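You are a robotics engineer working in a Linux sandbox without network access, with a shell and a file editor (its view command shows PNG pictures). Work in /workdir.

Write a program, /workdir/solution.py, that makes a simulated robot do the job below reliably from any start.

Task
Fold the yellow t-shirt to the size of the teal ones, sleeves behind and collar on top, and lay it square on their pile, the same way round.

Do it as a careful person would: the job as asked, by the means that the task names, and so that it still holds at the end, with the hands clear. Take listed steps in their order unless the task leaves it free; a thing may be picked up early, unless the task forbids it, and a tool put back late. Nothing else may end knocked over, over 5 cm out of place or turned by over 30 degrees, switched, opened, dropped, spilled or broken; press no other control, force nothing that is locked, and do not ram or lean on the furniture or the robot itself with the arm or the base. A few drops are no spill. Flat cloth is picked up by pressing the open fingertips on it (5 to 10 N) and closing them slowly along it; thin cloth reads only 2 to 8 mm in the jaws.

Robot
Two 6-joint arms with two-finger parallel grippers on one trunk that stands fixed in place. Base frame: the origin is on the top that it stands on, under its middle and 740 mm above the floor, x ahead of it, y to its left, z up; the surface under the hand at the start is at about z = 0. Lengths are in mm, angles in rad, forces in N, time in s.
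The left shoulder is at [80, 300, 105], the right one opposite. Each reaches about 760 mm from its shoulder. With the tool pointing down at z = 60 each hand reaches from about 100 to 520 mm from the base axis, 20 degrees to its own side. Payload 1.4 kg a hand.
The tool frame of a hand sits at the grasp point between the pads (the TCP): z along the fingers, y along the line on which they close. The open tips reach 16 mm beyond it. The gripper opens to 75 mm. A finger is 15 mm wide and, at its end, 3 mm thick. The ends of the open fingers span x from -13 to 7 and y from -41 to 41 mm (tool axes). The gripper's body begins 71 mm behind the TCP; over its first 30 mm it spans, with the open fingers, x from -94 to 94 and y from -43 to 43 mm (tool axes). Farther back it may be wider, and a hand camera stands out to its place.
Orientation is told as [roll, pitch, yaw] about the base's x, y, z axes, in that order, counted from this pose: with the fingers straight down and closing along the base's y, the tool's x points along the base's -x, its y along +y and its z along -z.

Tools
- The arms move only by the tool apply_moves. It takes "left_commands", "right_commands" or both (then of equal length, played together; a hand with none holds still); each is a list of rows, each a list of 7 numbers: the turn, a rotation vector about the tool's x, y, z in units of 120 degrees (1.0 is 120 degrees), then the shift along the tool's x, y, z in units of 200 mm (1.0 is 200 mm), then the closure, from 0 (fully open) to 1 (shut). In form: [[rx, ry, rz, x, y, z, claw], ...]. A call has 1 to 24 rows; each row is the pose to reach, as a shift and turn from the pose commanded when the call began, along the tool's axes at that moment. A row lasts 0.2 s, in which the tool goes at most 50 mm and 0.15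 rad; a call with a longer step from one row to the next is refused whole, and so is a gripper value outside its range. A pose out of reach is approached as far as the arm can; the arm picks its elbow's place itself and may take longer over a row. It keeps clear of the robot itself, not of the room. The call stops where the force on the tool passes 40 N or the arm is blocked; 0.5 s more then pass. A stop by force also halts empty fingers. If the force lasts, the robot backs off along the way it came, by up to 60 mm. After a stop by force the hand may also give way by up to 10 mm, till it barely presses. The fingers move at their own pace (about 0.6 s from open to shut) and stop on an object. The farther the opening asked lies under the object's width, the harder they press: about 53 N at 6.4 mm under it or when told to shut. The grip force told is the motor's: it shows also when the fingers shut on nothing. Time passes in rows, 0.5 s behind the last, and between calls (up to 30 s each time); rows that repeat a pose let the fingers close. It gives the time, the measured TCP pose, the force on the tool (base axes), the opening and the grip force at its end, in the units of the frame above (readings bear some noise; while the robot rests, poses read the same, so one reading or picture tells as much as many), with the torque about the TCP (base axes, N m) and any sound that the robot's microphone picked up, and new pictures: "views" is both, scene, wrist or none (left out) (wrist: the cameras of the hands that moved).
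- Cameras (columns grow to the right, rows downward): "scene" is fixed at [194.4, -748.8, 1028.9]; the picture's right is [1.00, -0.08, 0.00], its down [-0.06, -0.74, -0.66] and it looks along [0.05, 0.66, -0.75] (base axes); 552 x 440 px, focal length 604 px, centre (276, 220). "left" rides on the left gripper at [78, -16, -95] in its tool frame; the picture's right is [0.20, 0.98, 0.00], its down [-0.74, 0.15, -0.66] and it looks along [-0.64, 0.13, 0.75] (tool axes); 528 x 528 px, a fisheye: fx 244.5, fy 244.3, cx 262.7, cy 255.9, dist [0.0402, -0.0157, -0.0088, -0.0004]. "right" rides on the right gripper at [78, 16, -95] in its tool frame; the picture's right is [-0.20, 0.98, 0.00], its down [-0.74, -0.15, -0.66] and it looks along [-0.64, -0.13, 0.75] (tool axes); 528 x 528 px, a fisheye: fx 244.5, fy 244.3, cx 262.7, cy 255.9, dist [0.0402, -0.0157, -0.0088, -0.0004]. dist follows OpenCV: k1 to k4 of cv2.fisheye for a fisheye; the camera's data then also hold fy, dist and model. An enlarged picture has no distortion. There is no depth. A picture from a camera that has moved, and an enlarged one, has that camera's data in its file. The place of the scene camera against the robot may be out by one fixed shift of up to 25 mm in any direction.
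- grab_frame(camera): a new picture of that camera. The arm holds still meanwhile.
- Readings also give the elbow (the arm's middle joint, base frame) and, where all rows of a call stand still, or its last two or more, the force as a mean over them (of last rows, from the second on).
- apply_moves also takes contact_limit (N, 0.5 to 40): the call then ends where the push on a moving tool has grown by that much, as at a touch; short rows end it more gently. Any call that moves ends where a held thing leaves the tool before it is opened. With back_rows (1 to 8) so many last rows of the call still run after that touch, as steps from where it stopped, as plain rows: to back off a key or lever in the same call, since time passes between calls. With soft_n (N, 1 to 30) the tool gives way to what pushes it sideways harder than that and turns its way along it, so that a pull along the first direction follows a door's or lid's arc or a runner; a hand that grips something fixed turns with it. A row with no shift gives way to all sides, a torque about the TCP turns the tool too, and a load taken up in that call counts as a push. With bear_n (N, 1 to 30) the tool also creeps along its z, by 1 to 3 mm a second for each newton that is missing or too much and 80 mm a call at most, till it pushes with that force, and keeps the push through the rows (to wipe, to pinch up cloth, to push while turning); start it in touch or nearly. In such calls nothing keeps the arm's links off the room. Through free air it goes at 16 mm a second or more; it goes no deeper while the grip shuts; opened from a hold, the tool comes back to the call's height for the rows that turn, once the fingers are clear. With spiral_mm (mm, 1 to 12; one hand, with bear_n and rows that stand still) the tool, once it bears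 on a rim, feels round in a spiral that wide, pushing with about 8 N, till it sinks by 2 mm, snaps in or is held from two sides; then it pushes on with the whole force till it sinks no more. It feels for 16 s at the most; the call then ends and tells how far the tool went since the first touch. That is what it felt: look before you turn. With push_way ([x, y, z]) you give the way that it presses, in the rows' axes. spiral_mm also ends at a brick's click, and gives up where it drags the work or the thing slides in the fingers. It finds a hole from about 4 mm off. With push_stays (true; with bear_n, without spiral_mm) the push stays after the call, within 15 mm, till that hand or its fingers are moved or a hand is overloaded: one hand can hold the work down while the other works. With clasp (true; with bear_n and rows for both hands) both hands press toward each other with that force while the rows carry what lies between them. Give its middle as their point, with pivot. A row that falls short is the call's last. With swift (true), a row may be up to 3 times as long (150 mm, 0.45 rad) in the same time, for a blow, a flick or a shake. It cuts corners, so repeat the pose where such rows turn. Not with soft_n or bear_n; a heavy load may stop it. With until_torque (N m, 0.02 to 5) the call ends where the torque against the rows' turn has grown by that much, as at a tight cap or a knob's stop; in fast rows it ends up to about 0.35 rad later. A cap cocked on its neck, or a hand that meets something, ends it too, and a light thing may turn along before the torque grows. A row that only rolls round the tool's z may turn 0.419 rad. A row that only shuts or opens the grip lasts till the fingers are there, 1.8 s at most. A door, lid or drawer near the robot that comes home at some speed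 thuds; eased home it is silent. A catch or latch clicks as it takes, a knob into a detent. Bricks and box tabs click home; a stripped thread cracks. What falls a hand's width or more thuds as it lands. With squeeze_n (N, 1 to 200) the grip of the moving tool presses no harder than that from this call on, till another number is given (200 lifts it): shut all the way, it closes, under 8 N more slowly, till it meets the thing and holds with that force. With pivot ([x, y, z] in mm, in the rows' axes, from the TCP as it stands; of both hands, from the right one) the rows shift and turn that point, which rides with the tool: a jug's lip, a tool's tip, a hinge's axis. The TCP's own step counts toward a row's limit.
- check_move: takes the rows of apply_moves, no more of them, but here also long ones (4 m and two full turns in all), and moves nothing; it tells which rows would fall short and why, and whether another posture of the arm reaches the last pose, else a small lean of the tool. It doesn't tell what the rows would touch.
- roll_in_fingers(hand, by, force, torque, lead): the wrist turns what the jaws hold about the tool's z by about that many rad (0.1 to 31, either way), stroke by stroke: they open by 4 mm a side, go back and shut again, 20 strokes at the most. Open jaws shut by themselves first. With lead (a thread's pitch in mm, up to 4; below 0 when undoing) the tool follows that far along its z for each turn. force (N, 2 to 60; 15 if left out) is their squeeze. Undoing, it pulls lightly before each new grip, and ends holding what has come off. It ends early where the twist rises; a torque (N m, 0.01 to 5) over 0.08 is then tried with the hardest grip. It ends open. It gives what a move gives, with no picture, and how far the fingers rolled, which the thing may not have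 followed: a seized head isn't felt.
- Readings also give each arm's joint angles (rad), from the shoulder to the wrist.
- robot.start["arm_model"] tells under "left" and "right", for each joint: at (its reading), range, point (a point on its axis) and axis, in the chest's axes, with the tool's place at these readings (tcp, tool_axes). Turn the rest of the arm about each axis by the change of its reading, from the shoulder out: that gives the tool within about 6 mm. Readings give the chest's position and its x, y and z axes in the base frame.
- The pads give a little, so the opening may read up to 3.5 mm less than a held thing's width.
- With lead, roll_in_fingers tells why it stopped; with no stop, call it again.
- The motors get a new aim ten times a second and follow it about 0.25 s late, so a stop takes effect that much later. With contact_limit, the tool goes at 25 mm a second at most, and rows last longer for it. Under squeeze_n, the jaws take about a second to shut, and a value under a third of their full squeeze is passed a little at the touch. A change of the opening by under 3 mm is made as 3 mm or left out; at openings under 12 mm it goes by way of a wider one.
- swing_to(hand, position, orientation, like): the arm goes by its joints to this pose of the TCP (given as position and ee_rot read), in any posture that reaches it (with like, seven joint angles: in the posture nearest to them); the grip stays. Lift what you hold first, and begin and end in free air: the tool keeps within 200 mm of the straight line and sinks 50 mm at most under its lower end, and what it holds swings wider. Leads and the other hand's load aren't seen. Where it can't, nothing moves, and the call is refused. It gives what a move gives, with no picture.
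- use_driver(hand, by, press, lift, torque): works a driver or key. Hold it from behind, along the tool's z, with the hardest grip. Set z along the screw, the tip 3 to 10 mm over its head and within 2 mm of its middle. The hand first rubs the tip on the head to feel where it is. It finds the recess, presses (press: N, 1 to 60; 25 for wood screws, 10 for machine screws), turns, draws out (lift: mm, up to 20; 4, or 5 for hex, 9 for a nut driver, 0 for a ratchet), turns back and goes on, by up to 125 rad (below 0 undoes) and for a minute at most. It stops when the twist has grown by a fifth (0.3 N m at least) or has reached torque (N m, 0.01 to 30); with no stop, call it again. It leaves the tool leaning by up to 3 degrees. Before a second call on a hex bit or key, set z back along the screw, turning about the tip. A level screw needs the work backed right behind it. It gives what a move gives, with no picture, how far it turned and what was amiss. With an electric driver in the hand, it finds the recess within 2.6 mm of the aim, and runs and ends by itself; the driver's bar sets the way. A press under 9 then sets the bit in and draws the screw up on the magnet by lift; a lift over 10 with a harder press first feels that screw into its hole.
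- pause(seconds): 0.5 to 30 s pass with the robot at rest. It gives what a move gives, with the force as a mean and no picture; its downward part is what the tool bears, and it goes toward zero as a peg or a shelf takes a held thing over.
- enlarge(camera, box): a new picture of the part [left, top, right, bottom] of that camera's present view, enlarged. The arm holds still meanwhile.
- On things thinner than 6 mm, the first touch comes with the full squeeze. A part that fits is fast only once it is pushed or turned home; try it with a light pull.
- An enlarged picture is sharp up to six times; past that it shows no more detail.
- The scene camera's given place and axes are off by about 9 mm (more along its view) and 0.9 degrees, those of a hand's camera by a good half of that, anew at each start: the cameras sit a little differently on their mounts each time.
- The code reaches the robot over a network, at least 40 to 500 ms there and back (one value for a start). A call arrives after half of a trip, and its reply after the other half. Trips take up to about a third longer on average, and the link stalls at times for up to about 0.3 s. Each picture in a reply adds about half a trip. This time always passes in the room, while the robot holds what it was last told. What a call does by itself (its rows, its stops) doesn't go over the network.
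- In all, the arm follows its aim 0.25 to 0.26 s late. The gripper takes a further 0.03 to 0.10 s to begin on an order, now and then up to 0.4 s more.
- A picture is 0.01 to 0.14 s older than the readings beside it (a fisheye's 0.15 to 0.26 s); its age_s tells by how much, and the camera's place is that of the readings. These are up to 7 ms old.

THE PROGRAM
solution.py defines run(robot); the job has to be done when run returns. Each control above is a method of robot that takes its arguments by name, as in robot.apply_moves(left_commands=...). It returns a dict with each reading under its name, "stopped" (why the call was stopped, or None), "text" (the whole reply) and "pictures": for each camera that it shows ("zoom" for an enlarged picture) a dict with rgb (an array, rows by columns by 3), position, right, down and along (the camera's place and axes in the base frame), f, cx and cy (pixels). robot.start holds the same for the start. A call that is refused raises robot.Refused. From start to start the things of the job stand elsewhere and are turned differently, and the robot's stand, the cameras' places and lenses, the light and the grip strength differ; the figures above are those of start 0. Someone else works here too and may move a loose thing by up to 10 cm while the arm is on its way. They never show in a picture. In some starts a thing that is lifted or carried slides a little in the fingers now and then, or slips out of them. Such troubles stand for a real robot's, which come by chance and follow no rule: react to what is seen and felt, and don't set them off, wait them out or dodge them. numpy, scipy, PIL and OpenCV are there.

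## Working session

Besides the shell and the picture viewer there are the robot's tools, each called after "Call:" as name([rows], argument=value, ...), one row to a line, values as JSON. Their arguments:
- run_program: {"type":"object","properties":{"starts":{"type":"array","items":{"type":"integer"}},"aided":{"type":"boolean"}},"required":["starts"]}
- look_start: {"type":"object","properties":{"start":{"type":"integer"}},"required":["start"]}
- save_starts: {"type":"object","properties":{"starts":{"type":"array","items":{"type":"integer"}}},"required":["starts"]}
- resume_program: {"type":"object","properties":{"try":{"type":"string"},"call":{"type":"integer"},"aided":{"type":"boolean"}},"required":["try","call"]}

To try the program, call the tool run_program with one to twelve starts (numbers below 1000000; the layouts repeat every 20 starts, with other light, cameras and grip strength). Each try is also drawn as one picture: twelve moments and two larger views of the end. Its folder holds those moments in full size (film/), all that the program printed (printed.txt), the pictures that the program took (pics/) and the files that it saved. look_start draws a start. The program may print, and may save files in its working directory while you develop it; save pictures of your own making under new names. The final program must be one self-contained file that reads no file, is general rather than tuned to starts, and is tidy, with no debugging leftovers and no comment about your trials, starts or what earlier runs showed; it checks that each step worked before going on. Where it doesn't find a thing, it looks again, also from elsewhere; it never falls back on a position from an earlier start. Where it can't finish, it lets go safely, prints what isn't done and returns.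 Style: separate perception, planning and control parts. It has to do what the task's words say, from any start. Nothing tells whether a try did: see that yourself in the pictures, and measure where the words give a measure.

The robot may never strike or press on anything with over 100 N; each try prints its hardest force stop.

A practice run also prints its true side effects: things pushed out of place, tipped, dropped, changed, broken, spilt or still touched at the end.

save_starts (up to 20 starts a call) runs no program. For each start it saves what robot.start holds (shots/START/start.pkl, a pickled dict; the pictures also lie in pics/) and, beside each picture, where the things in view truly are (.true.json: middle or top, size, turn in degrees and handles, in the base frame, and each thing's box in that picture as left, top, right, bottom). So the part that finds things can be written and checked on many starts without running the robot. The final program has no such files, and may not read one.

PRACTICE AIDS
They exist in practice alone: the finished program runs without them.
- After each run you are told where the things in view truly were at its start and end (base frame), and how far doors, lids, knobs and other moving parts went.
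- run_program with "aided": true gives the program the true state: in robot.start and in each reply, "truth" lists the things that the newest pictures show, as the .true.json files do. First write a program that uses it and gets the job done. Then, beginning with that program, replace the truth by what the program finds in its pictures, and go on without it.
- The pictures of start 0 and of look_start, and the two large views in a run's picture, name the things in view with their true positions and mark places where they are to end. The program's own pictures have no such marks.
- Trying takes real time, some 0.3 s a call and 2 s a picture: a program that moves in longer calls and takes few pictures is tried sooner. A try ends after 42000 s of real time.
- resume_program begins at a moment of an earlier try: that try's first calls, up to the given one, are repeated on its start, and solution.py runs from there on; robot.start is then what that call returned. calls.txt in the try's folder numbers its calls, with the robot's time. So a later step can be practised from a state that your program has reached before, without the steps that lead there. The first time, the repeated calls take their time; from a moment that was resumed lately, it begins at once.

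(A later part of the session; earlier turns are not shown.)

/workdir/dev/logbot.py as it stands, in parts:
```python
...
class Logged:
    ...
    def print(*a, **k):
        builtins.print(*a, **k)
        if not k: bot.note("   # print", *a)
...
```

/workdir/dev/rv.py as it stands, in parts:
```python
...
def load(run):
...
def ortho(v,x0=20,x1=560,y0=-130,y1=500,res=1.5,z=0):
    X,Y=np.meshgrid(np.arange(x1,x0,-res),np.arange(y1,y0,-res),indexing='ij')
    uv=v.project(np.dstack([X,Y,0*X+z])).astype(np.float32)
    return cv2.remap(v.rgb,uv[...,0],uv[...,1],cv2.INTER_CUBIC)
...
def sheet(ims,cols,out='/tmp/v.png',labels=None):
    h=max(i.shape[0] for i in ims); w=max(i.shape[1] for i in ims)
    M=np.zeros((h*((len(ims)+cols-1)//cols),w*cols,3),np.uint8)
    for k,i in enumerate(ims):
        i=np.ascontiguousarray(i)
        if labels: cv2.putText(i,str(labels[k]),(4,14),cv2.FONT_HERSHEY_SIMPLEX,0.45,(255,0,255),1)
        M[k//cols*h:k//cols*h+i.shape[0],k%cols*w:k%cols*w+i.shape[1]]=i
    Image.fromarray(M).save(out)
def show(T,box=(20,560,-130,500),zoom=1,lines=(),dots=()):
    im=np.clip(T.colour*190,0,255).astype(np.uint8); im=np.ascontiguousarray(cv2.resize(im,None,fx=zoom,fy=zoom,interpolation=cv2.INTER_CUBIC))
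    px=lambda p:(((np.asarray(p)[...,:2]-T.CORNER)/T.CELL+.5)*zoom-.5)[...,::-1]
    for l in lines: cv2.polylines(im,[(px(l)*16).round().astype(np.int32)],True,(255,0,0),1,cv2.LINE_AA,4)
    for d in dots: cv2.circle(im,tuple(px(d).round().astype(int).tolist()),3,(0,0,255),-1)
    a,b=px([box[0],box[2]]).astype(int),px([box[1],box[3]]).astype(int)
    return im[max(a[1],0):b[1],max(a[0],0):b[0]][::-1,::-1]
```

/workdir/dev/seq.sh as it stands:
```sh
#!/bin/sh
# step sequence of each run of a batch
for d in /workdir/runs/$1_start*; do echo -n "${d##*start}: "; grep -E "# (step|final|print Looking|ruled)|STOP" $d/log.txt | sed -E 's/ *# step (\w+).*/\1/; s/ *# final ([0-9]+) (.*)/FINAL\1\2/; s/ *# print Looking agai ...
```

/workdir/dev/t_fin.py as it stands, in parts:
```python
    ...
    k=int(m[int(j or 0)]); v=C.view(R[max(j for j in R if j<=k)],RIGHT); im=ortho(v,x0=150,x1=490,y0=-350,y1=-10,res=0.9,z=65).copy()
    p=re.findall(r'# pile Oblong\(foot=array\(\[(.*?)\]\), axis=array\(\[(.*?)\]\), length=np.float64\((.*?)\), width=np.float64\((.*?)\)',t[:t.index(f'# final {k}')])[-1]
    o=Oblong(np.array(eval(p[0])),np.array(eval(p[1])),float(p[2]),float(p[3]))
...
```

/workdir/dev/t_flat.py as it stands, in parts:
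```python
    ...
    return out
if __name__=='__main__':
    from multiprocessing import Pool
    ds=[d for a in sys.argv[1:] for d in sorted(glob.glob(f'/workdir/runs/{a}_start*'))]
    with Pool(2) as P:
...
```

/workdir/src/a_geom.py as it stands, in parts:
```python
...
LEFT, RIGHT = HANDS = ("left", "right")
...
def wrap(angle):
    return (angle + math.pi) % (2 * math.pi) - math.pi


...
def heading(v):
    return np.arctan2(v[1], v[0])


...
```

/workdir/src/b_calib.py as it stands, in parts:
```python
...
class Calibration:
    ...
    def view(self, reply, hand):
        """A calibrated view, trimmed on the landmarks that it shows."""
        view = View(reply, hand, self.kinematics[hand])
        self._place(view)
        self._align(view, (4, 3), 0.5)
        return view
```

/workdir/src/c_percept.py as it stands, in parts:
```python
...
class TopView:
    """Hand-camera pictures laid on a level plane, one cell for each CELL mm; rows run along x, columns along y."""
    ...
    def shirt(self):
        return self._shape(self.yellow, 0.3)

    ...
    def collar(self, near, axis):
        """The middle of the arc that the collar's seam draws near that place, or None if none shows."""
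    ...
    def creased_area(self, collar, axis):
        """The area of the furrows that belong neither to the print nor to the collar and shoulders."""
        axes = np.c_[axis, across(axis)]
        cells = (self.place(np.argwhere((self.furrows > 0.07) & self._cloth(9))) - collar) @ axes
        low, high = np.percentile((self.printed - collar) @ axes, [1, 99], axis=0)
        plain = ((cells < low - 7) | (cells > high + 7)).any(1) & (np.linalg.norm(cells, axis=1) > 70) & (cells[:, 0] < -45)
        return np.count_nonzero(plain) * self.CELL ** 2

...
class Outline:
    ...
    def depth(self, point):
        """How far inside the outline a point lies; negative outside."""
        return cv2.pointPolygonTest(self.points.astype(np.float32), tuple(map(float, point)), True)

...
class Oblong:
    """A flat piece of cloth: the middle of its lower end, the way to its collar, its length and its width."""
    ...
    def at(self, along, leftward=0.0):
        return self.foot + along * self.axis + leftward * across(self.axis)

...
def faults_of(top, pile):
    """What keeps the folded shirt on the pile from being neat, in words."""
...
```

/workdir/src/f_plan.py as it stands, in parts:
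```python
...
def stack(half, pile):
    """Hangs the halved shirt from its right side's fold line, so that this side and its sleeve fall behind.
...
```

Call:
run_program(starts=[72,73,74,75,76,77,78,79,80,81,82,83])

```text
start 72: the program ran to its end; ended at 167 s after 51 calls; force stops 0; side effects: none; picture: runs/016_start72/film.png
truly, at the start (base frame, mm): yellow t-shirt middle [279.0, 207.0, 32.0], its own corners (two of the hem, then the upper outer ends) [[275.0, 286.0, 1.0], [283.0, 214.0, 1.0], [181.0, 158.0, 1.0], [356.0, 262.0, 1.0]], the middle of its top edge [257.0, 123.0, 5.0], 20% lying open; folded teal t-shirt middle [326.0, -183.0, 40.0], turned 82.0 degrees; folded teal t-shirt middle [317.0, -180.0, 19.0], turned 79.0 degrees; white board middle [321.0, -187.0, 5.0], turned 81.0 degrees
truly, at the end (base frame, mm): yellow t-shirt middle [328.0, -184.0, 64.0], its own corners (two of the hem, then the upper outer ends) [[231.0, -165.0, 52.0], [246.0, -130.0, 52.0], [306.0, -198.0, 69.0], [318.0, -152.0, 51.0]], the middle of its top edge [229.0, -164.0, 69.0], 27% lying open
Done.
sim 51 calls, real 2604

start 73: the program ran to its end; ended at 216 s after 62 calls; force stops 0; side effects: none; picture: runs/016_start73/film.png
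truly, at the start (base frame, mm): yellow t-shirt middle [261.0, 213.0, 32.0], its own corners (two of the hem, then the upper outer ends) [[265.0, 134.0, 1.0], [257.0, 206.0, 1.0], [359.0, 262.0, 1.0], [184.0, 158.0, 1.0]], the middle of its top edge [283.0, 297.0, 5.0], 20% lying open; folded teal t-shirt middle [289.0, -183.0, 40.0], turned 86.0 degrees; folded teal t-shirt middle [279.0, -182.0, 19.0], turned 83.0 degrees; white board middle [283.0, -187.0, 5.0], turned 84.0 degrees
truly, at the end (base frame, mm): yellow t-shirt middle [292.0, -183.0, 64.0], its own corners (two of the hem, then the upper outer ends) [[209.0, -157.0, 52.0], [212.0, -100.0, 54.0], [272.0, -193.0, 62.0], [272.0, -137.0, 51.0]], the middle of its top edge [182.0, -165.0, 55.0], 27% lying open
Done.
sim 62 calls, real 3141

start 74: the program ran to its end; ended at 173 s after 53 calls; force stops 0; side effects: none; picture: runs/016_start74/film.png
truly, at the start (base frame, mm): yellow t-shirt middle [279.0, 207.0, 32.0], its own corners (two of the hem, then the upper outer ends) [[275.0, 286.0, 1.0], [283.0, 214.0, 1.0], [181.0, 158.0, 1.0], [356.0, 262.0, 1.0]], the middle of its top edge [257.0, 123.0, 5.0], 20% lying open; folded teal t-shirt middle [314.0, -173.0, 40.0], turned 100.0 degrees; folded teal t-shirt middle [304.0, -185.0, 19.0], turned 98.0 degrees; white board middle [310.0, -179.0, 5.0], turned 99.0 degrees
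truly, at the end (base frame, mm): yellow t-shirt middle [326.0, -170.0, 65.0], its own corners (two of the hem, then the upper outer ends) [[231.0, -162.0, 52.0], [206.0, -157.0, 52.0], [316.0, -205.0, 62.0], [324.0, -140.0, 59.0]], the middle of its top edge [223.0, -188.0, 62.0], 26% lying open
Done.
sim 53 calls, real 2733

start 75: the program ran to its end; ended at 213 s after 61 calls; force stops 0; side effects: none; picture: runs/016_start75/film.png
truly, at the start (base frame, mm): yellow t-shirt middle [261.0, 213.0, 32.0], its own corners (two of the hem, then the upper outer ends) [[265.0, 134.0, 1.0], [257.0, 206.0, 1.0], [359.0, 262.0, 1.0], [184.0, 158.0, 1.0]], the middle of its top edge [283.0, 297.0, 5.0], 20% lying open; folded teal t-shirt middle [306.0, -192.0, 40.0], turned 86.0 degrees; folded teal t-shirt middle [296.0, -191.0, 19.0], turned 83.0 degrees; white board middle [301.0, -196.0, 5.0], turned 85.0 degrees
truly, at the end (base frame, mm): yellow t-shirt middle [307.0, -194.0, 64.0], its own corners (two of the hem, then the upper outer ends) [[215.0, -180.0, 52.0], [204.0, -146.0, 52.0], [294.0, -231.0, 68.0], [304.0, -157.0, 55.0]], the middle of its top edge [199.0, -169.0, 70.0], 27% lying open
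Done.
sim 61 calls, real 3092

start 76: the program ran to its end; ended at 170 s after 52 calls; force stops 0; side effects: none; picture: runs/016_start76/film.png
truly, at the start (base frame, mm): yellow t-shirt middle [279.0, 207.0, 32.0], its own corners (two of the hem, then the upper outer ends) [[275.0, 286.0, 1.0], [283.0, 214.0, 1.0], [181.0, 158.0, 1.0], [356.0, 262.0, 1.0]], the middle of its top edge [257.0, 123.0, 5.0], 20% lying open; folded teal t-shirt middle [323.0, -175.0, 40.0], turned 89.0 degrees; folded teal t-shirt middle [313.0, -177.0, 19.0], turned 87.0 degrees; white board middle [318.0, -180.0, 5.0], turned 88.0 degrees
truly, at the end (base frame, mm): yellow t-shirt middle [326.0, -174.0, 64.0], its own corners (two of the hem, then the upper outer ends) [[229.0, -165.0, 52.0], [225.0, -139.0, 52.0], [326.0, -205.0, 68.0], [306.0, -157.0, 60.0]], the middle of its top edge [224.0, -160.0, 67.0], 27% lying open
Done.
sim 52 calls, real 2711

start 77: the program ran to its end; ended at 209 s after 60 calls; force stops 0; side effects: none; picture: runs/016_start77/film.png
truly, at the start (base frame, mm): yellow t-shirt middle [261.0, 213.0, 32.0], its own corners (two of the hem, then the upper outer ends) [[265.0, 134.0, 1.0], [257.0, 206.0, 1.0], [359.0, 262.0, 1.0], [184.0, 158.0, 1.0]], the middle of its top edge [283.0, 297.0, 5.0], 20% lying open; folded teal t-shirt middle [333.0, -177.0, 40.0], turned 91.0 degrees; folded teal t-shirt middle [323.0, -181.0, 19.0], turned 89.0 degrees; white board middle [328.0, -181.0, 5.0], turned 90.0 degrees
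truly, at the end (base frame, mm): yellow t-shirt middle [338.0, -178.0, 63.0], its own corners (two of the hem, then the upper outer ends) [[250.0, -166.0, 52.0], [232.0, -142.0, 52.0], [318.0, -202.0, 65.0], [331.0, -140.0, 55.0]], the middle of its top edge [223.0, -174.0, 60.0], 27% lying open
Done.
sim 60 calls, real 3096

start 78: the program ran to its end; ended at 174 s after 51 calls; force stops 0; side effects: none; picture: runs/016_start78/film.png
truly, at the start (base frame, mm): yellow t-shirt middle [279.0, 207.0, 32.0], its own corners (two of the hem, then the upper outer ends) [[275.0, 286.0, 1.0], [283.0, 214.0, 1.0], [181.0, 158.0, 1.0], [356.0, 262.0, 1.0]], the middle of its top edge [257.0, 123.0, 5.0], 20% lying open; folded teal t-shirt middle [317.0, -175.0, 40.0], turned 92.0 degrees; folded teal t-shirt middle [307.0, -180.0, 19.0], turned 89.0 degrees; white board middle [312.0, -180.0, 5.0], turned 91.0 degrees
truly, at the end (base frame, mm): yellow t-shirt middle [332.0, -171.0, 63.0], its own corners (two of the hem, then the upper outer ends) [[237.0, -155.0, 52.0], [218.0, -148.0, 52.0], [306.0, -207.0, 69.0], [345.0, -111.0, 58.0]], the middle of its top edge [229.0, -184.0, 62.0], 26% lying open
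Done.
sim 51 calls, real 2645

start 79: the program ran to its end; ended at 209 s after 64 calls; force stops 0; side effects: none; picture: runs/016_start79/film.png
truly, at the start (base frame, mm): yellow t-shirt middle [261.0, 213.0, 32.0], its own corners (two of the hem, then the upper outer ends) [[265.0, 134.0, 1.0], [257.0, 206.0, 1.0], [359.0, 262.0, 1.0], [184.0, 158.0, 1.0]], the middle of its top edge [283.0, 297.0, 5.0], 20% lying open; folded teal t-shirt middle [332.0, -181.0, 40.0], turned 108.0 degrees; folded teal t-shirt middle [323.0, -192.0, 19.0], turned 105.0 degrees; white board middle [328.0, -187.0, 5.0], turned 107.0 degrees
truly, at the end (base frame, mm): yellow t-shirt middle [337.0, -180.0, 66.0], its own corners (two of the hem, then the upper outer ends) [[246.0, -192.0, 52.0], [220.0, -178.0, 52.0], [324.0, -199.0, 68.0], [336.0, -144.0, 60.0]], the middle of its top edge [233.0, -220.0, 63.0], 26% lying open
Done.
sim 64 calls, real 3170

start 80: the program ran to its end; ended at 165 s after 51 calls; force stops 0; side effects: none; picture: runs/016_start80/film.png
truly, at the start (base frame, mm): yellow t-shirt middle [279.0, 207.0, 32.0], its own corners (two of the hem, then the upper outer ends) [[275.0, 286.0, 1.0], [283.0, 214.0, 1.0], [181.0, 158.0, 1.0], [356.0, 262.0, 1.0]], the middle of its top edge [257.0, 123.0, 5.0], 20% lying open; folded teal t-shirt middle [308.0, -191.0, 40.0], turned 91.0 degrees; folded teal t-shirt middle [298.0, -195.0, 19.0], turned 89.0 degrees; white board middle [303.0, -195.0, 5.0], turned 90.0 degrees
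truly, at the end (base frame, mm): yellow t-shirt middle [319.0, -186.0, 69.0], its own corners (two of the hem, then the upper outer ends) [[245.0, -149.0, 52.0], [214.0, -174.0, 52.0], [304.0, -218.0, 81.0], [292.0, -170.0, 52.0]], the middle of its top edge [224.0, -177.0, 66.0], 24% lying open
Done.
sim 51 calls, real 2556

start 81: the program ran to its end; ended at 220 s after 64 calls; force stops 0; side effects: none; picture: runs/016_start81/film.png
truly, at the start (base frame, mm): yellow t-shirt middle [261.0, 213.0, 32.0], its own corners (two of the hem, then the upper outer ends) [[265.0, 134.0, 1.0], [257.0, 206.0, 1.0], [359.0, 262.0, 1.0], [184.0, 158.0, 1.0]], the middle of its top edge [283.0, 297.0, 5.0], 20% lying open; folded teal t-shirt middle [346.0, -173.0, 40.0], turned 95.0 degrees; folded teal t-shirt middle [334.0, -181.0, 19.0], turned 93.0 degrees; white board middle [341.0, -178.0, 5.0], turned 94.0 degrees
truly, at the end (base frame, mm): yellow t-shirt middle [347.0, -170.0, 64.0], its own corners (two of the hem, then the upper outer ends) [[252.0, -165.0, 52.0], [226.0, -140.0, 50.0], [336.0, -192.0, 66.0], [335.0, -128.0, 51.0]], the middle of its top edge [237.0, -172.0, 65.0], 26% lying open
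Done.
sim 64 calls, real 3265

start 82: the program ran to its end; ended at 171 s after 53 calls; force stops 0; side effects: none; picture: runs/016_start82/film.png
truly, at the start (base frame, mm): yellow t-shirt middle [279.0, 207.0, 32.0], its own corners (two of the hem, then the upper outer ends) [[275.0, 286.0, 1.0], [283.0, 214.0, 1.0], [181.0, 158.0, 1.0], [356.0, 262.0, 1.0]], the middle of its top edge [257.0, 123.0, 5.0], 20% lying open; folded teal t-shirt middle [336.0, -184.0, 40.0], turned 87.0 degrees; folded teal t-shirt middle [326.0, -184.0, 19.0], turned 85.0 degrees; white board middle [331.0, -188.0, 5.0], turned 86.0 degrees
truly, at the end (base frame, mm): yellow t-shirt middle [337.0, -187.0, 64.0], its own corners (two of the hem, then the upper outer ends) [[239.0, -181.0, 52.0], [247.0, -136.0, 52.0], [313.0, -188.0, 66.0], [320.0, -145.0, 54.0]], the middle of its top edge [236.0, -183.0, 64.0], 27% lying open
Done.
sim 53 calls, real 2542

start 83: the program ran to its end; ended at 199 s after 64 calls; force stops 0; side effects: none; picture: runs/016_start83/film.png
truly, at the start (base frame, mm): yellow t-shirt middle [261.0, 213.0, 32.0], its own corners (two of the hem, then the upper outer ends) [[265.0, 134.0, 1.0], [257.0, 206.0, 1.0], [359.0, 262.0, 1.0], [184.0, 158.0, 1.0]], the middle of its top edge [283.0, 297.0, 5.0], 20% lying open; folded teal t-shirt middle [308.0, -176.0, 40.0], turned 92.0 degrees; folded teal t-shirt middle [298.0, -181.0, 19.0], turned 90.0 degrees; white board middle [303.0, -181.0, 5.0], turned 91.0 degrees
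truly, at the end (base frame, mm): yellow t-shirt middle [317.0, -177.0, 63.0], its own corners (two of the hem, then the upper outer ends) [[222.0, -174.0, 52.0], [201.0, -162.0, 52.0], [301.0, -217.0, 65.0], [317.0, -124.0, 52.0]], the middle of its top edge [206.0, -185.0, 60.0], 27% lying open
Done.
sim 64 calls, real 3136
```

```bash
cd /workdir/dev; ./seq.sh 016; python3 t_fin.py 016 72 73 74 75 76 77 78 79 80 81 82 83; python3 t_half.py 016 | cut -c1-150
```

```text
72: sp fl ha ST FINAL50[] 

73: sp tu fl ha X ST FINAL61[] 

74: sp fl ha X ST FINAL52[] 

75: sp tu fl ha X ST FINAL60[] 

76: sp fl ha X ST FINAL51[] 

77: sp tu fl ha ST FINAL59[] 

78: sp fl ha ST FINAL50[] 

79: sp tu fl ha XX ST FINAL63[] 

80: sp fl ha ST FINAL50[] 

81: sp tu fl ha XX ST FINAL63[] 

82: sp fl ha X ST FINAL52[] 

83: sp tu fl ha XX ST FINAL63[] 

72 pile 212x169 edges(collar,fold,far,near) [-3.  1.  6. 10.] out [5. 3. 3. 5.] size 210x185 box 218x193 collar [-2. -3.] 0
73 pile 211x171 edges(collar,fold,far,near) [-0. -1.  4.  3.] out [11.  2.  1. 12.] size 210x178 box 224x192 collar [7. 3.] 0
74 pile 212x170 edges(collar,fold,far,near) [-3.  4.  1. -1.] out [2. 4. 1. 8.] size 213x169 box 219x179 collar [-0.  3.] 0
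75 pile 210x168 edges(collar,fold,far,near) [ 4. -4.  8.  2.] out [3. 1. 3. 9.] size 209x178 box 213x189 collar [6. 5.] 0
76 pile 212x169 edges(collar,fold,far,near) [ 3. -2.  3.  6.] out [3. 2. 4. 9.] size 212x178 box 217x191 collar [ 1. -0.] 0
77 pile 213x171 edges(collar,fold,far,near) [-1.  3.  6.  2.] out [5. 4. 1. 7.] size 216x178 box 225x187 collar [4. 1.] 0
78 pile 212x169 edges(collar,fold,far,near) [-4. 10. -2.  2.] out [2. 5. 1. 7.] size 218x169 box 224x178 collar [-9.  4.] 0
79 pile 210x168 edges(collar,fold,far,near) [-2. -1.  4.  1.] out [6. 5. 2. 7.] size 207x173 box 218x183 collar [ 2. 14.] 0
80 pile 213x170 edges(collar,fold,far,near) [-6.  5. -5.  6.] out [3. 1. 3. 6.] size 212x171 box 216x180 collar [-6. -8.] 0
81 pile 215x171 edges(collar,fold,far,near) [ 1. -4. -0.  6.] out [4. 3. 1. 7.] size 211x177 box 218x186 collar [-2. -2.] 0
82 pile 214x171 edges(collar,fold,far,near) [-5. -3.  9.  5.] out [8. 1. 2. 6.] size 205x185 box 215x192 collar [ 3. 12.] 0
83 pile 214x171 edges(collar,fold,far,near) [-4.  1.  4.  3.] out [7. 7. 1. 2.] size 210x178 box 224x181 collar [-1.  1.] 0
72: 40 foot [237. 222.] hd -0.33 w 308 len 214 lf 3 hems [219. 219.] col [206.   1.] cr 677 pr 1.09 A 80 reach 245 -193 ok True ->  []
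73: 49 foot [235. 222.] hd -0.33 w 312 len 215 lf -1 hems [216. 215.] col [206.  -4.] cr 986 pr 1.10 A 80 reach 222 -245 ok True ->  []
74: 40 foot [235. 226.] hd -0.35 w 316 len 214 lf -0 hems [219. 219.] col [206.  -5.] cr 1188 pr 1.09 A 80 reach 240 -197 ok True ->  []
75: 48 foot [237. 220.] hd -0.30 w 312 len 214 lf -0 hems [214. 216.] col [205.  -4.] cr 425 pr 1.06 A 77 reach 230 -203 ok True ->  []
76: 39 foot [240. 219.] hd -0.30 w 316 len 212 lf -3 hems [224. 224.] col [204.  -7.] cr 891 pr 1.10 A 80 reach 237 -192 ok True ->  []
77: 49 foot [226. 227.] hd -0.36 w 310 len 217 lf -2 hems [213. 213.] col [209.  -2.] cr 814 pr 1.12 A 79 reach 211 -237 ok True ->  []
78: 40 foot [228. 225.] hd -0.33 w 310 len 212 lf 3 hems [223. 219.] col [204.   3.] cr 873 pr 1.10 A 77 reach 200 -191 ok True ->  []
79: 49 foot [235. 221.] hd -0.34 w 314 len 214 lf 4 hems [212. 212.] col [207.   2.] cr 414 pr 0.98 A 81 reach 241 -239 ok True ->  []
80: 40 foot [238. 222.] hd -0.30 w 312 len 210 lf -0 hems [225. 224.] col [202.  -0.] cr 828 pr 1.11 A 78 reach 220 -194 ok True ->  []
81: 49 foot [236. 219.] hd -0.29 w 318 len 216 lf 1 hems [211. 214.] col [208.  -5.] cr 938 pr 1.05 A 82 reach 243 -244 ok True ->  []
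82: 40 foot [239. 219.] hd -0.33 w 320 len 214 lf 3 hems [217. 221.] col [207.  -0.] cr 826 pr 1.13 A 79 reach 228 -191 ok True ->  []
83: 49 foot [235. 221.] hd -0.32 w 318 len 214 lf 1 hems [216. 213.] col [205.  -1.] cr 810 pr 1.07 A 81 reach 218 -248 ok True ->  []
```

View /tmp/v.png

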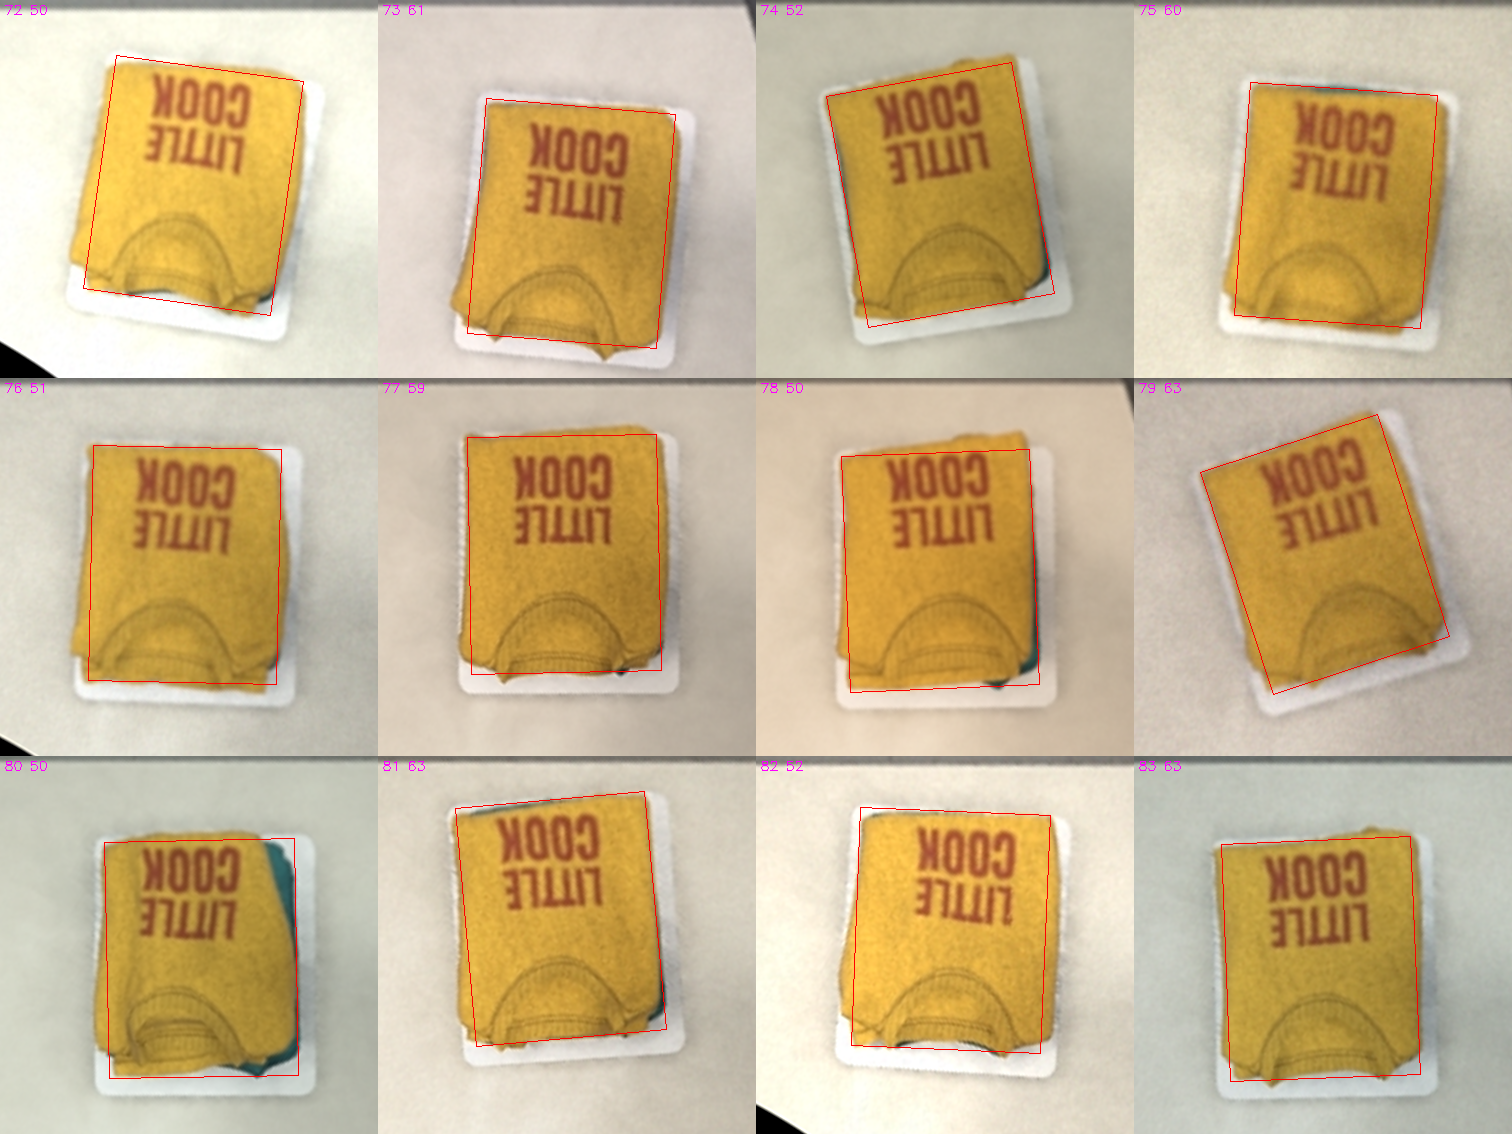

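View /workdir/runs/016_start80/film.png

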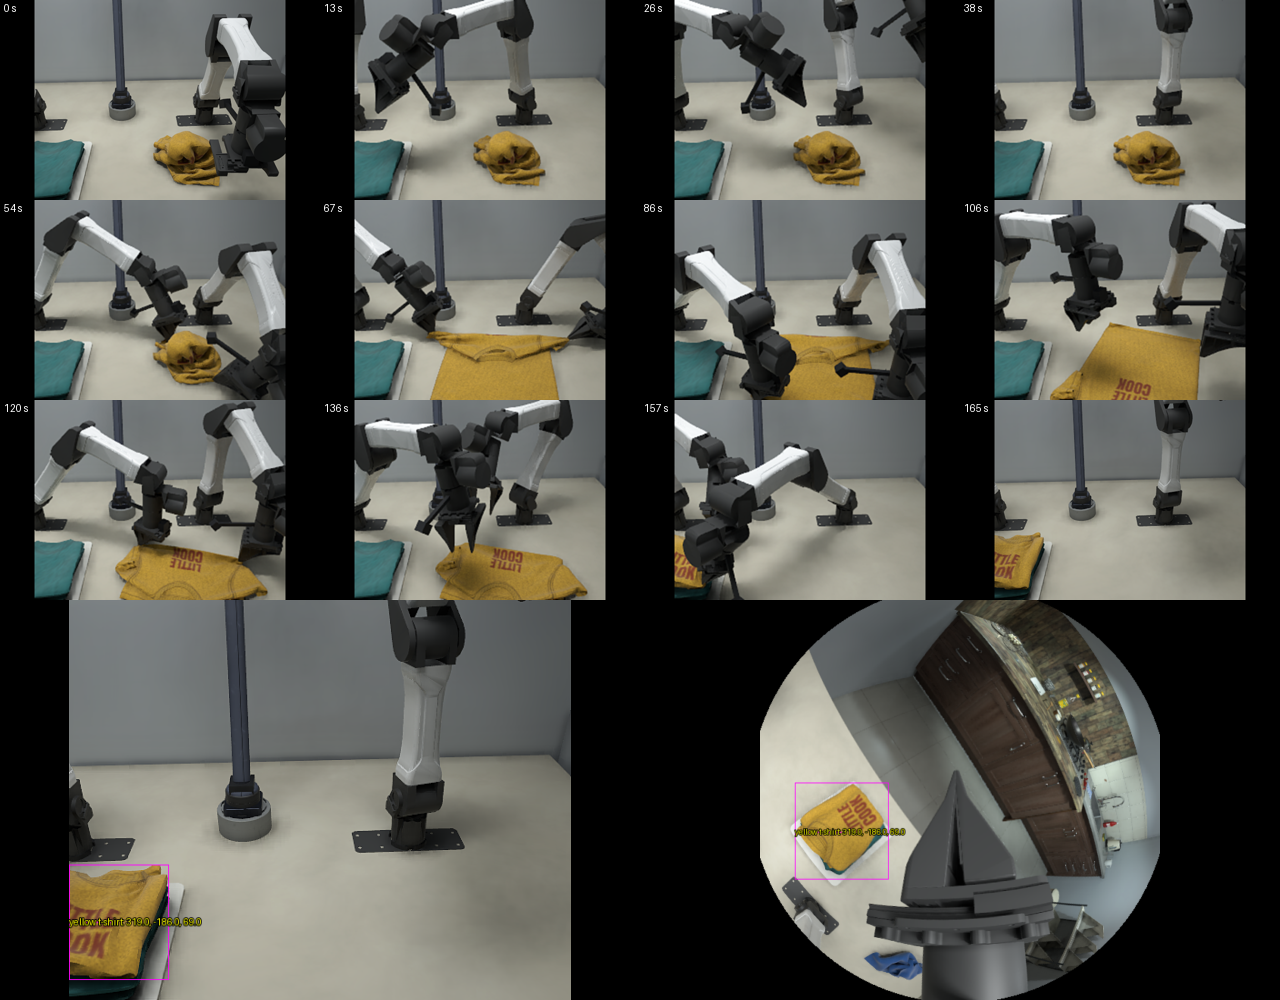

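```bash
cd /workdir; ls runs/016_start80 runs/016_start80/film runs/016_start80/pics | tr '\n' ' '; sed -n '/step stack/,$p' runs/016_start80/log.txt | cut -c1-220
```

```text
runs/016_start80: calibration.pkl calls.txt film film.png log.txt pics printed.txt r000.pkl r001.pkl r002.pkl r003.pkl r004.pkl r005.pkl r006.pkl r007.pkl r008.pkl r009.pkl r010.pkl r013.pkl r014.pkl r017.pkl r024.pkl r027.pkl r031.pkl r034.pkl r039.pkl r040.pkl r043.pkl r050.pkl r051.pkl solution.py  runs/016_start80/film: 00_0s.png 01_13s.png 02_26s.png 03_38s.png 04_54s.png 05_67s.png 06_86s.png 07_106s.png 08_120s.png 09_136s.png 10_157s.png 11_165s.png  runs/016_start80/pics: 000_left.json 000_left.png 000_right.json 000_right.png 000_scene.json 000_scene.png 001_left.json 001_left.png 001_right.json 001_right.png 002_left.json 002_left.png 002_right.json 002_right.png 004_left.json 004_left.png 004_right.json 004_right.png 005_left.json 005_left.png 005_right.json 005_right.png 007_left.json 007_left.png 007_right.json 007_right.png 008_left.json 008_left.png 008_right.json 008_right.png 010_left.json 010_left.png 010_right.json 010_right.png 011_left.json 011_left.png 011_right.json 011_right.png 013_left.json 013_left.png 013_right.json 013_right.png 014_left.json 014_left.png 014_right.json 014_right.png 018_left.json 018_left.png 018_right.json 018_right.png 020_left.json 020_left.png 020_right.json 020_right.png 024_left.json 024_left.png 024_right.json 024_right.png 034_left.json 034_left.png 034_right.json 034_right.png 039_left.json 039_left.png 039_right.json 039_right.png 045_left.json 045_left.png 045_right.json 045_right.png 049_left.json 049_left.png 049_right.json 049_right.png 056_left.json 056_left.png 056_right.json 056_right.png 057_left.json 057_left.png 057_right.json 057_right.png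 062_left.json 062_left.png 062_right.json 062_right.png 071_left.json 071_left.png 071_right.json 071_right.png 072_scene.json 072_scene.png    # step stack cost 1.4 gap 39/41 l [219. 136.] swerve 0.00 r [384.  77.] swerve 0.00
43 apply_moves rows 8 t=138.1 real 7/1687 | l [208.4, 123.9, 73.3] F[0.4, 0.4, 1.1] w48.0 g0.1 | r [381.4, 84.1, 66.0] F[0.1, 0.6, 0.7] w48.0 g0.0   
   # at l tip [220. 137.  51.] err [0. 1. 2.] w 48.0 r tip [382.  78.  49.] err [-3.  0.  0.] w 48.0
44 apply_moves rows 18 t=142.8 real 134/1822 | l [207.6, 120.9, 28.1] F[0.2, 1.1, 6.3] w6.6 g6.6 | r [380.1, 81.4, 24.5] F[-1.7, -2.6, 7.2] w6.4 g5.5   
   # at l tip [220. 135.   6.] err [ 16. -19.  18.] w 6.6 r tip [382.  74.   8.] err [ 9.  7. 29.] w 6.4
45 apply_moves rows 16 t=146.6 real 146/1967 | l [294.6, 200.0, 339.5] F[-0.4, -1.9, -2.7] w3.8 g52.8 | r [356.6, 21.7, 332.0] F[-0.1, 0.9, -1.1] w4.0 g52.6   
   # at l tip [304. 189. 321.] err [ 2. -3. -1.] w 3.8 r tip [355.  31. 319.] err [-3.  4. -2.] w 4.0
46 apply_moves rows 17 t=150.6 real 180/2147 | l [390.2, -88.0, 384.4] F[-2.5, 2.4, -2.1] w3.6 g53.0 | r [220.6, -111.4, 374.8] F[2.2, -1.7, -1.6] w3.8 g52.8   
   # at l tip [394. -98. 361.] err [-9.  0. -2.] w 3.6 r tip [ 231. -103.  361.] err [ 2. -1. -1.] w 3.8
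47 apply_moves rows 11 t=153.4 real 111/2258 | l [399.4, -277.3, 248.0] F[-3.1, 4.7, -2.2] w3.6 g53.2 | r [230.7, -289.6, 237.3] F[0.8, 1.2, 2.4] w3.6 g53.2   
   # at l tip [ 404. -284.  225.] err [-3.  1. -2.] w 3.6 r tip [ 237. -287.  225.] err [ 4.  1. -1.] w 3.6
48 apply_moves rows 13 t=156.6 real 199/2457 | l [403.6, -112.5, 85.9] F[2.4, -3.4, 2.8] w3.6 g53.3 | r [223.0, -112.8, 82.7] F[0.4, -1.4, 0.4] w3.6 g52.6   
   # at l tip [ 399. -114.   70.] err [-3. -8.  4.] w 3.6 r tip [ 232. -121.   66.] err [2. 1. 0.] w 3.6
49 apply_moves rows 15 t=161.0 real 87/2544 | l [435.9, 81.7, 289.4] F[1.3, -1.3, 1.7] w19.6 g0.1 | r [302.3, -89.4, 297.5] F[-1.3, -0.4, -2.2] w18.6 g0.1   
50 apply_moves rows 15 t=164.6 real 9/2554 | l [363.8, 262.0, 515.9] F[0.0, -1.8, -1.3] w0.0 g39.4 | r [353.8, -213.5, 515.6] F[-0.9, -0.1, -1.3] w0.0 g40.7   
   # at l tip [383. 256. 495.] err [ 2. -2. -1.] w 0.0 r tip [ 368. -208.  508.] err [ 3. -0. -1.] w 0.0
   # final 50 []
   # print Done.
51 grab_frame rows 0 t=None real 2/2556   taken
   # print sim 51 calls, real 2556
```

```bash
cd /workdir/dev; cat > t_obl.py <<'EOF'
# final views from both hands and the half before: python3 t_obl.py 016 80 72
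from rv import *
import re
ims=[];L=[]
for n in sys.argv[2:]:
    r=f'{sys.argv[1]}_start{n}'; R,K,C=load(r); t=open(f'/workdir/runs/{r}/log.txt').read(); k=int(re.findall(r'# final (\d+)',t)[0])
    ov=[int(x) for x in re.findall(r'# overview (\d+)',t) if int(x)<k][-1]; s=re.findall(r'# step stack.*? l \[(.*?)\].*? r \[(.*?)\]',t)[0]
    T=TopView([C.view(R[ov],h) for h in HANDS],3.); ims.append(np.ascontiguousarray(show(T,(150,500,-60,450),dots=[np.array(list(map(float,x.split()))) for x in s]))); L.append(n)
    for h in HANDS:
        ims.append(ortho(C.view(R[k],h),x0=150,x1=490,y0=-360,y1=-20,res=0.95,z=65)); L.append(h)
    im=np.array(Image.open(sorted(glob.glob(f'/workdir/runs/{r}/film/11*'))[0]).convert('RGB')); ims.append(cv2.resize(im[250:430,:180],None,fx=2,fy=2,interpolation=cv2.INTER_CUBIC)); L.append('scene')
sheet(ims,4,labels=L)
EOF
python3 t_obl.py 016 80 78 72
```

```text
(no output)
```

View /tmp/v.png

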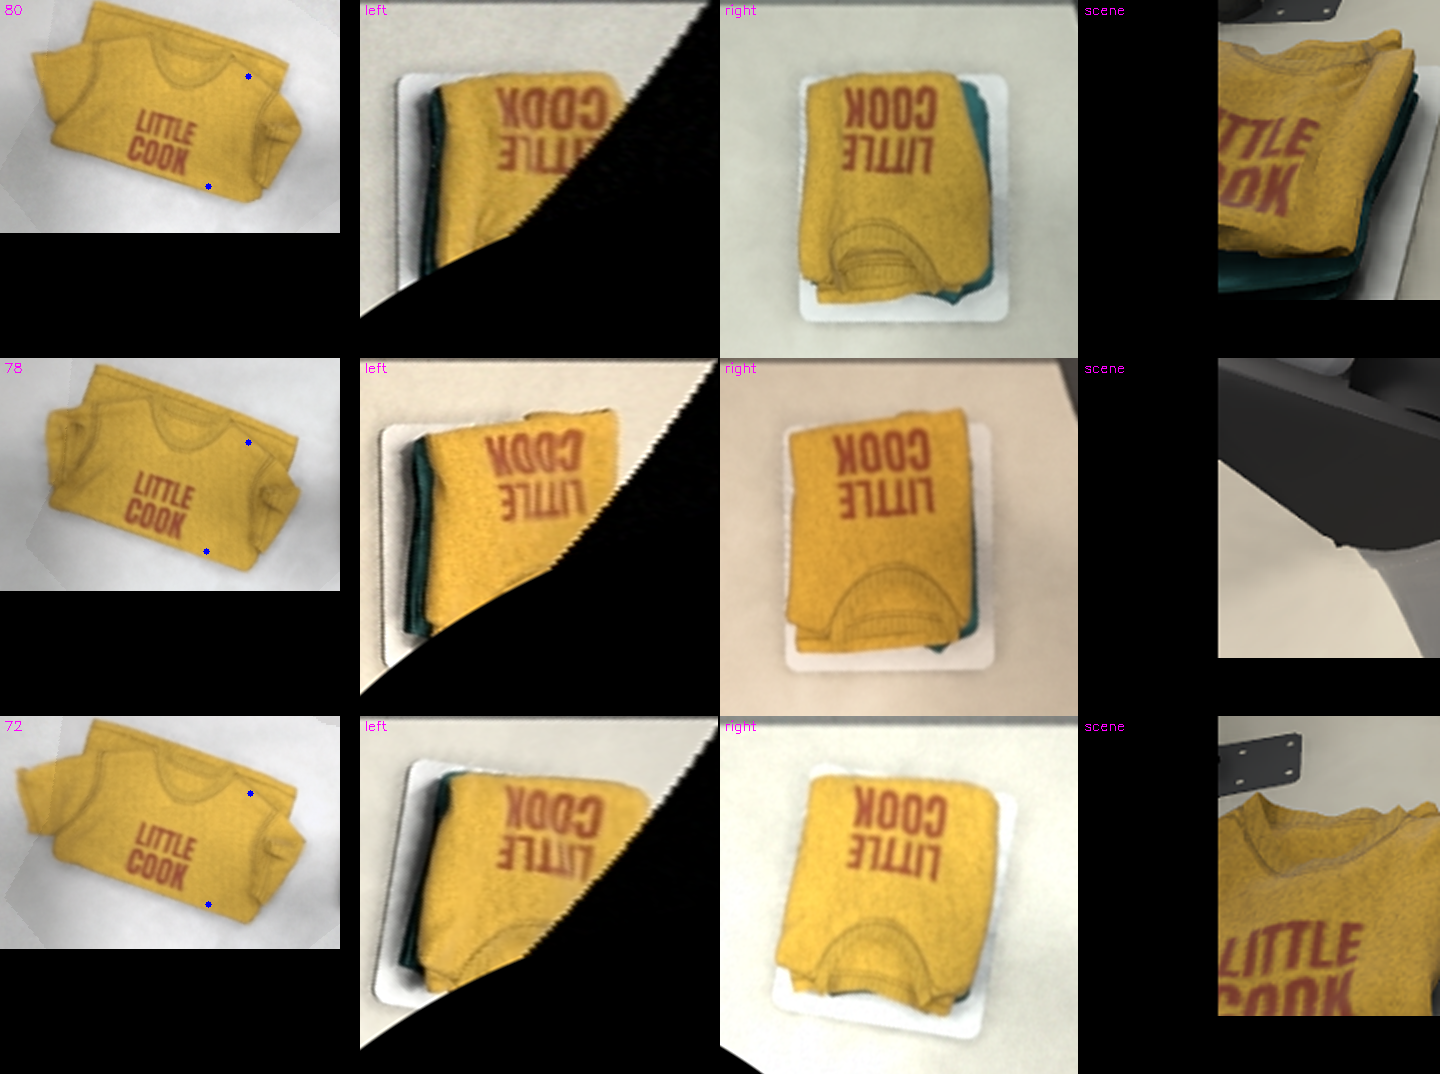

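```bash
cd /workdir/dev; cat > t_gap.py <<'EOF'
from rv import *
import re
def rows(d):
    r=d.split('/')[-1]; t=open(d+'/log.txt').read(); out=[]; R=None
    for m in re.finditer(r'# final (\d+)',t):
        if R is None: R,K,C=load(r)
        k=int(m.group(1)); v=C.view(R[max(j for j in R if j<=k)],RIGHT)
        p=re.findall(r'# pile Oblong\(foot=array\(\[(.*?)\]\), axis=array\(\[(.*?)\]\), length=np.float64\((.*?)\), width=np.float64\((.*?)\)',t[:m.start()])[-1]
        o=Oblong(np.array(eval(p[0])),np.array(eval(p[1])),float(p[2]),float(p[3])); top=TopView([v],65)
        if top.shirt is None: continue
        gaps=[-top.shirt.depth(o.at(a,b*o.width/2)) for a in(0,o.length-22) for b in(1,-1)]
        box=cv2.minAreaRect(top.shirt.points.astype(np.float32)); ang=wrap(4*(math.radians(box[2])-heading(o.axis)))/4
        seg=t[:m.start()]; seg=seg[seg.rindex('# step stack'):]; w=re.findall(r'# at .*? w (\S+) .*? w (\S+)',seg)[-5:-2]
        c=top.collar(o.at(o.length-8),o.axis)
        out.append(f'{r[-2:]}:{k:3d} gaps {np.round(gaps)} area {top.shirt.area/o.length/o.width:.2f} fill {top.shirt.area/box[1][0]/box[1][1]:.2f} box {sorted(np.round(box[1]).astype(int).tolist())} ang {math.degrees(ang):4.1f} cr {-1 if c is None or not top.face_up else top.creased_area(c,o.axis):4.0f} w {w[-1]} f {len(faults_of(top,o))}')
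    return out
if __name__=='__main__':
    from multiprocessing import Pool
    ds=[d for a in sys.argv[1:] for d in sorted(glob.glob(f'/workdir/runs/{a}_start*'))]
    with Pool(2) as P:
        for o in P.imap(rows,ds):
            if o: print('\n'.join(o))
EOF
python3 t_gap.py 014 015 016
```

```text
48: 48 gaps [18.  5.  5.  4.] area 1.01 fill 0.90 box [188, 220] ang  0.2 cr  122 w ('3.6', '4.4') f 0
48:102 gaps [-5. 10.  7. -0.] area 1.02 fill 0.89 box [183, 231] ang -2.9 cr    0 w ('2.6', '4.4') f 0
49: 50 gaps [-4.  8. -1. -3.] area 1.06 fill 0.91 box [192, 219] ang -3.3 cr    0 w ('2.9', '3.8') f 0
49:103 gaps [-4.  5.  2. -5.] area 1.04 fill 0.88 box [191, 224] ang  0.6 cr    0 w ('2.6', '4.4') f 0
50: 48 gaps [ 2. -0. 14. -4.] area 0.98 fill 0.90 box [184, 218] ang -0.2 cr    0 w ('3.6', '4.5') f 0
51: 48 gaps [ 7.  1.  6. -9.] area 0.97 fill 0.91 box [178, 215] ang -3.0 cr    0 w ('4.2', '4.6') f 0
51: 99 gaps [ 7.  4. 12. -3.] area 0.98 fill 0.91 box [175, 220] ang -3.7 cr    0 w ('4.6', '3.8') f 0
52: 48 gaps [ 6.  3.  2. -9.] area 1.05 fill 0.91 box [186, 223] ang -2.9 cr    7 w ('4.0', '4.2') f 0
53: 60 gaps [10.  3.  5. -2.] area 0.98 fill 0.90 box [176, 222] ang -1.1 cr    0 w ('2.6', '5.6') f 0
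53:123 gaps [-1.  4.  5. -6.] area 1.02 fill 0.90 box [183, 222] ang -3.1 cr    0 w ('3.6', '4.0') f 0
54: 48 gaps [  0.  -4.   9. -12.] area 1.05 fill 0.92 box [181, 223] ang -2.6 cr    0 w ('4.0', '4.0') f 0
55: 60 gaps [ 6.  5.  6. -1.] area 1.03 fill 0.86 box [190, 223] ang -2.1 cr    9 w ('4.3', '4.1') f 0
56: 48 gaps [30.  1.  9. -5.] area 0.95 fill 0.89 box [179, 213] ang -3.2 cr  124 w ('3.0', '4.3') f 0
56: 99 gaps [24.  2.  4. -9.] area 1.04 fill 0.86 box [193, 228] ang -4.9 cr    0 w ('2.7', '4.1') f 0
57: 81 gaps [  5.   2.  15. -10.] area 1.01 fill 0.90 box [186, 222] ang -0.5 cr   25 w ('3.8', '4.2') f 0
58: 48 gaps [18. -1.  5. -3.] area 1.00 fill 0.89 box [188, 216] ang -2.2 cr    0 w ('6.1', '4.5') f 0
58: 99 gaps [  7.   2.   9. -11.] area 1.02 fill 0.91 box [184, 219] ang -3.9 cr    4 w ('2.2', '6.1') f 1
59: 61 gaps [ 9.  5.  7. -3.] area 0.98 fill 0.90 box [180, 221] ang -3.3 cr    0 w ('2.4', '3.7') f 0
60: 50 gaps [ 3.  3.  4. -1.] area 1.01 fill 0.93 box [174, 224] ang  0.9 cr    0 w ('4.5', '5.7') f 0
60:106 gaps [ 8.  8. 10. -8.] area 0.99 fill 0.91 box [175, 222] ang -1.1 cr    0 w ('4.2', '4.7') f 0
61: 63 gaps [11.  8.  7. -8.] area 1.00 fill 0.88 box [185, 220] ang -1.0 cr    0 w ('3.0', '4.6') f 0
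61:124 gaps [11.  9.  9. -3.] area 0.98 fill 0.92 box [175, 220] ang -2.2 cr    0 w ('2.9', '4.4') f 0
62: 50 gaps [ 6. 11.  2.  3.] area 1.00 fill 0.88 box [185, 225] ang -4.5 cr    0 w ('4.3', '4.3') f 0
62:119 gaps [ 2. 11.  7. -1.] area 0.99 fill 0.90 box [175, 228] ang -2.4 cr    0 w ('4.3', '5.9') f 0
63: 62 gaps [6. 7. 1. 1.] area 0.98 fill 0.92 box [177, 221] ang -1.9 cr    0 w ('3.4', '4.6') f 0
63:126 gaps [ 0.  8.  3. -3.] area 1.00 fill 0.89 box [184, 224] ang -0.7 cr    0 w ('2.9', '4.0') f 0
64: 59 gaps [16.  1.  7. -9.] area 1.04 fill 0.90 box [189, 224] ang -3.2 cr    2 w ('3.6', '3.8') f 0
64:118 gaps [-6.  5. -1.  3.] area 1.05 fill 0.89 box [189, 227] ang -2.2 cr    0 w ('4.1', '3.1') f 0
65: 52 gaps [-1.  7.  4. -4.] area 1.02 fill 0.92 box [179, 225] ang -1.4 cr    0 w ('3.2', '4.3') f 0
65:112 gaps [  9.   7.  -3. -10.] area 1.02 fill 0.90 box [187, 219] ang -1.9 cr   70 w ('4.5', '4.7') f 0
66:142 gaps [ 8.  7.  1. -5.] area 0.99 fill 0.92 box [174, 220] ang  0.6 cr    0 w ('4.8', '5.7') f 0
67: 91 gaps [12.  5. -2. -5.] area 1.01 fill 0.89 box [184, 219] ang -0.2 cr    0 w ('3.9', '3.9') f 0
68:105 gaps [10.  7. -3. -4.] area 1.04 fill 0.91 box [189, 218] ang -2.1 cr    0 w ('3.1', '4.3') f 0
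69:120 gaps [ 1. -3. 14.  5.] area 1.05 fill 0.86 box [198, 225] ang  5.7 cr    0 w ('3.8', '3.8') f 1
70: 81 gaps [17. -3. 39. -7.] area 0.92 fill 0.84 box [168, 235] ang  0.7 cr    0 w ('4.2', '3.1') f 3
70:136 gaps [-1.  5. 19. -7.] area 1.13 fill 0.82 box [181, 273] ang -2.6 cr   -1 w ('3.4', '2.9') f 1
71:103 gaps [ 7.  8.  9. -6.] area 0.97 fill 0.87 box [175, 226] ang -0.6 cr   79 w ('4.6', '4.3') f 0
72: 50 gaps [ 6. 10.  4. -3.] area 1.04 fill 0.90 box [191, 218] ang -1.5 cr    0 w ('3.7', '4.1') f 0
73: 61 gaps [ 8.  9. -0. -8.] area 1.01 fill 0.87 box [187, 224] ang -2.7 cr    2 w ('2.7', '5.3') f 0
74: 52 gaps [-2.  4.  9. -6.] area 0.98 fill 0.92 box [174, 222] ang -2.4 cr    0 w ('4.2', '4.2') f 0
75: 60 gaps [ 7.  9.  2. -6.] area 1.02 fill 0.92 box [180, 217] ang -4.6 cr    0 w ('3.5', '4.7') f 0
76: 51 gaps [14.  2.  3. -6.] area 1.04 fill 0.91 box [188, 218] ang -2.8 cr    0 w ('3.1', '4.7') f 0
77: 59 gaps [ 4.  1.  3. -8.] area 1.03 fill 0.90 box [184, 227] ang -1.1 cr    0 w ('3.8', '6.0') f 0
78: 50 gaps [ 4.  5. 11.  0.] area 0.99 fill 0.90 box [174, 228] ang -2.3 cr    0 w ('4.9', '4.2') f 0
79: 63 gaps [ 5.  5.  1. -2.] area 1.01 fill 0.90 box [181, 219] ang -1.4 cr    0 w ('3.4', '3.6') f 0
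80: 50 gaps [30.  6. 12.  2.] area 0.93 fill 0.87 box [179, 217] ang -1.1 cr   16 w ('3.6', '3.6') f 0
81: 63 gaps [ 7.  9.  8. -7.] area 0.99 fill 0.91 box [183, 218] ang -0.6 cr    0 w ('3.1', '4.7') f 0
82: 52 gaps [ 5. 13. -8. -1.] area 1.01 fill 0.90 box [191, 215] ang -1.4 cr    0 w ('2.7', '4.2') f 0
83: 63 gaps [ 1.  5.  2. -1.] area 1.00 fill 0.90 box [180, 224] ang -0.3 cr    0 w ('3.6', '4.1') f 0
```

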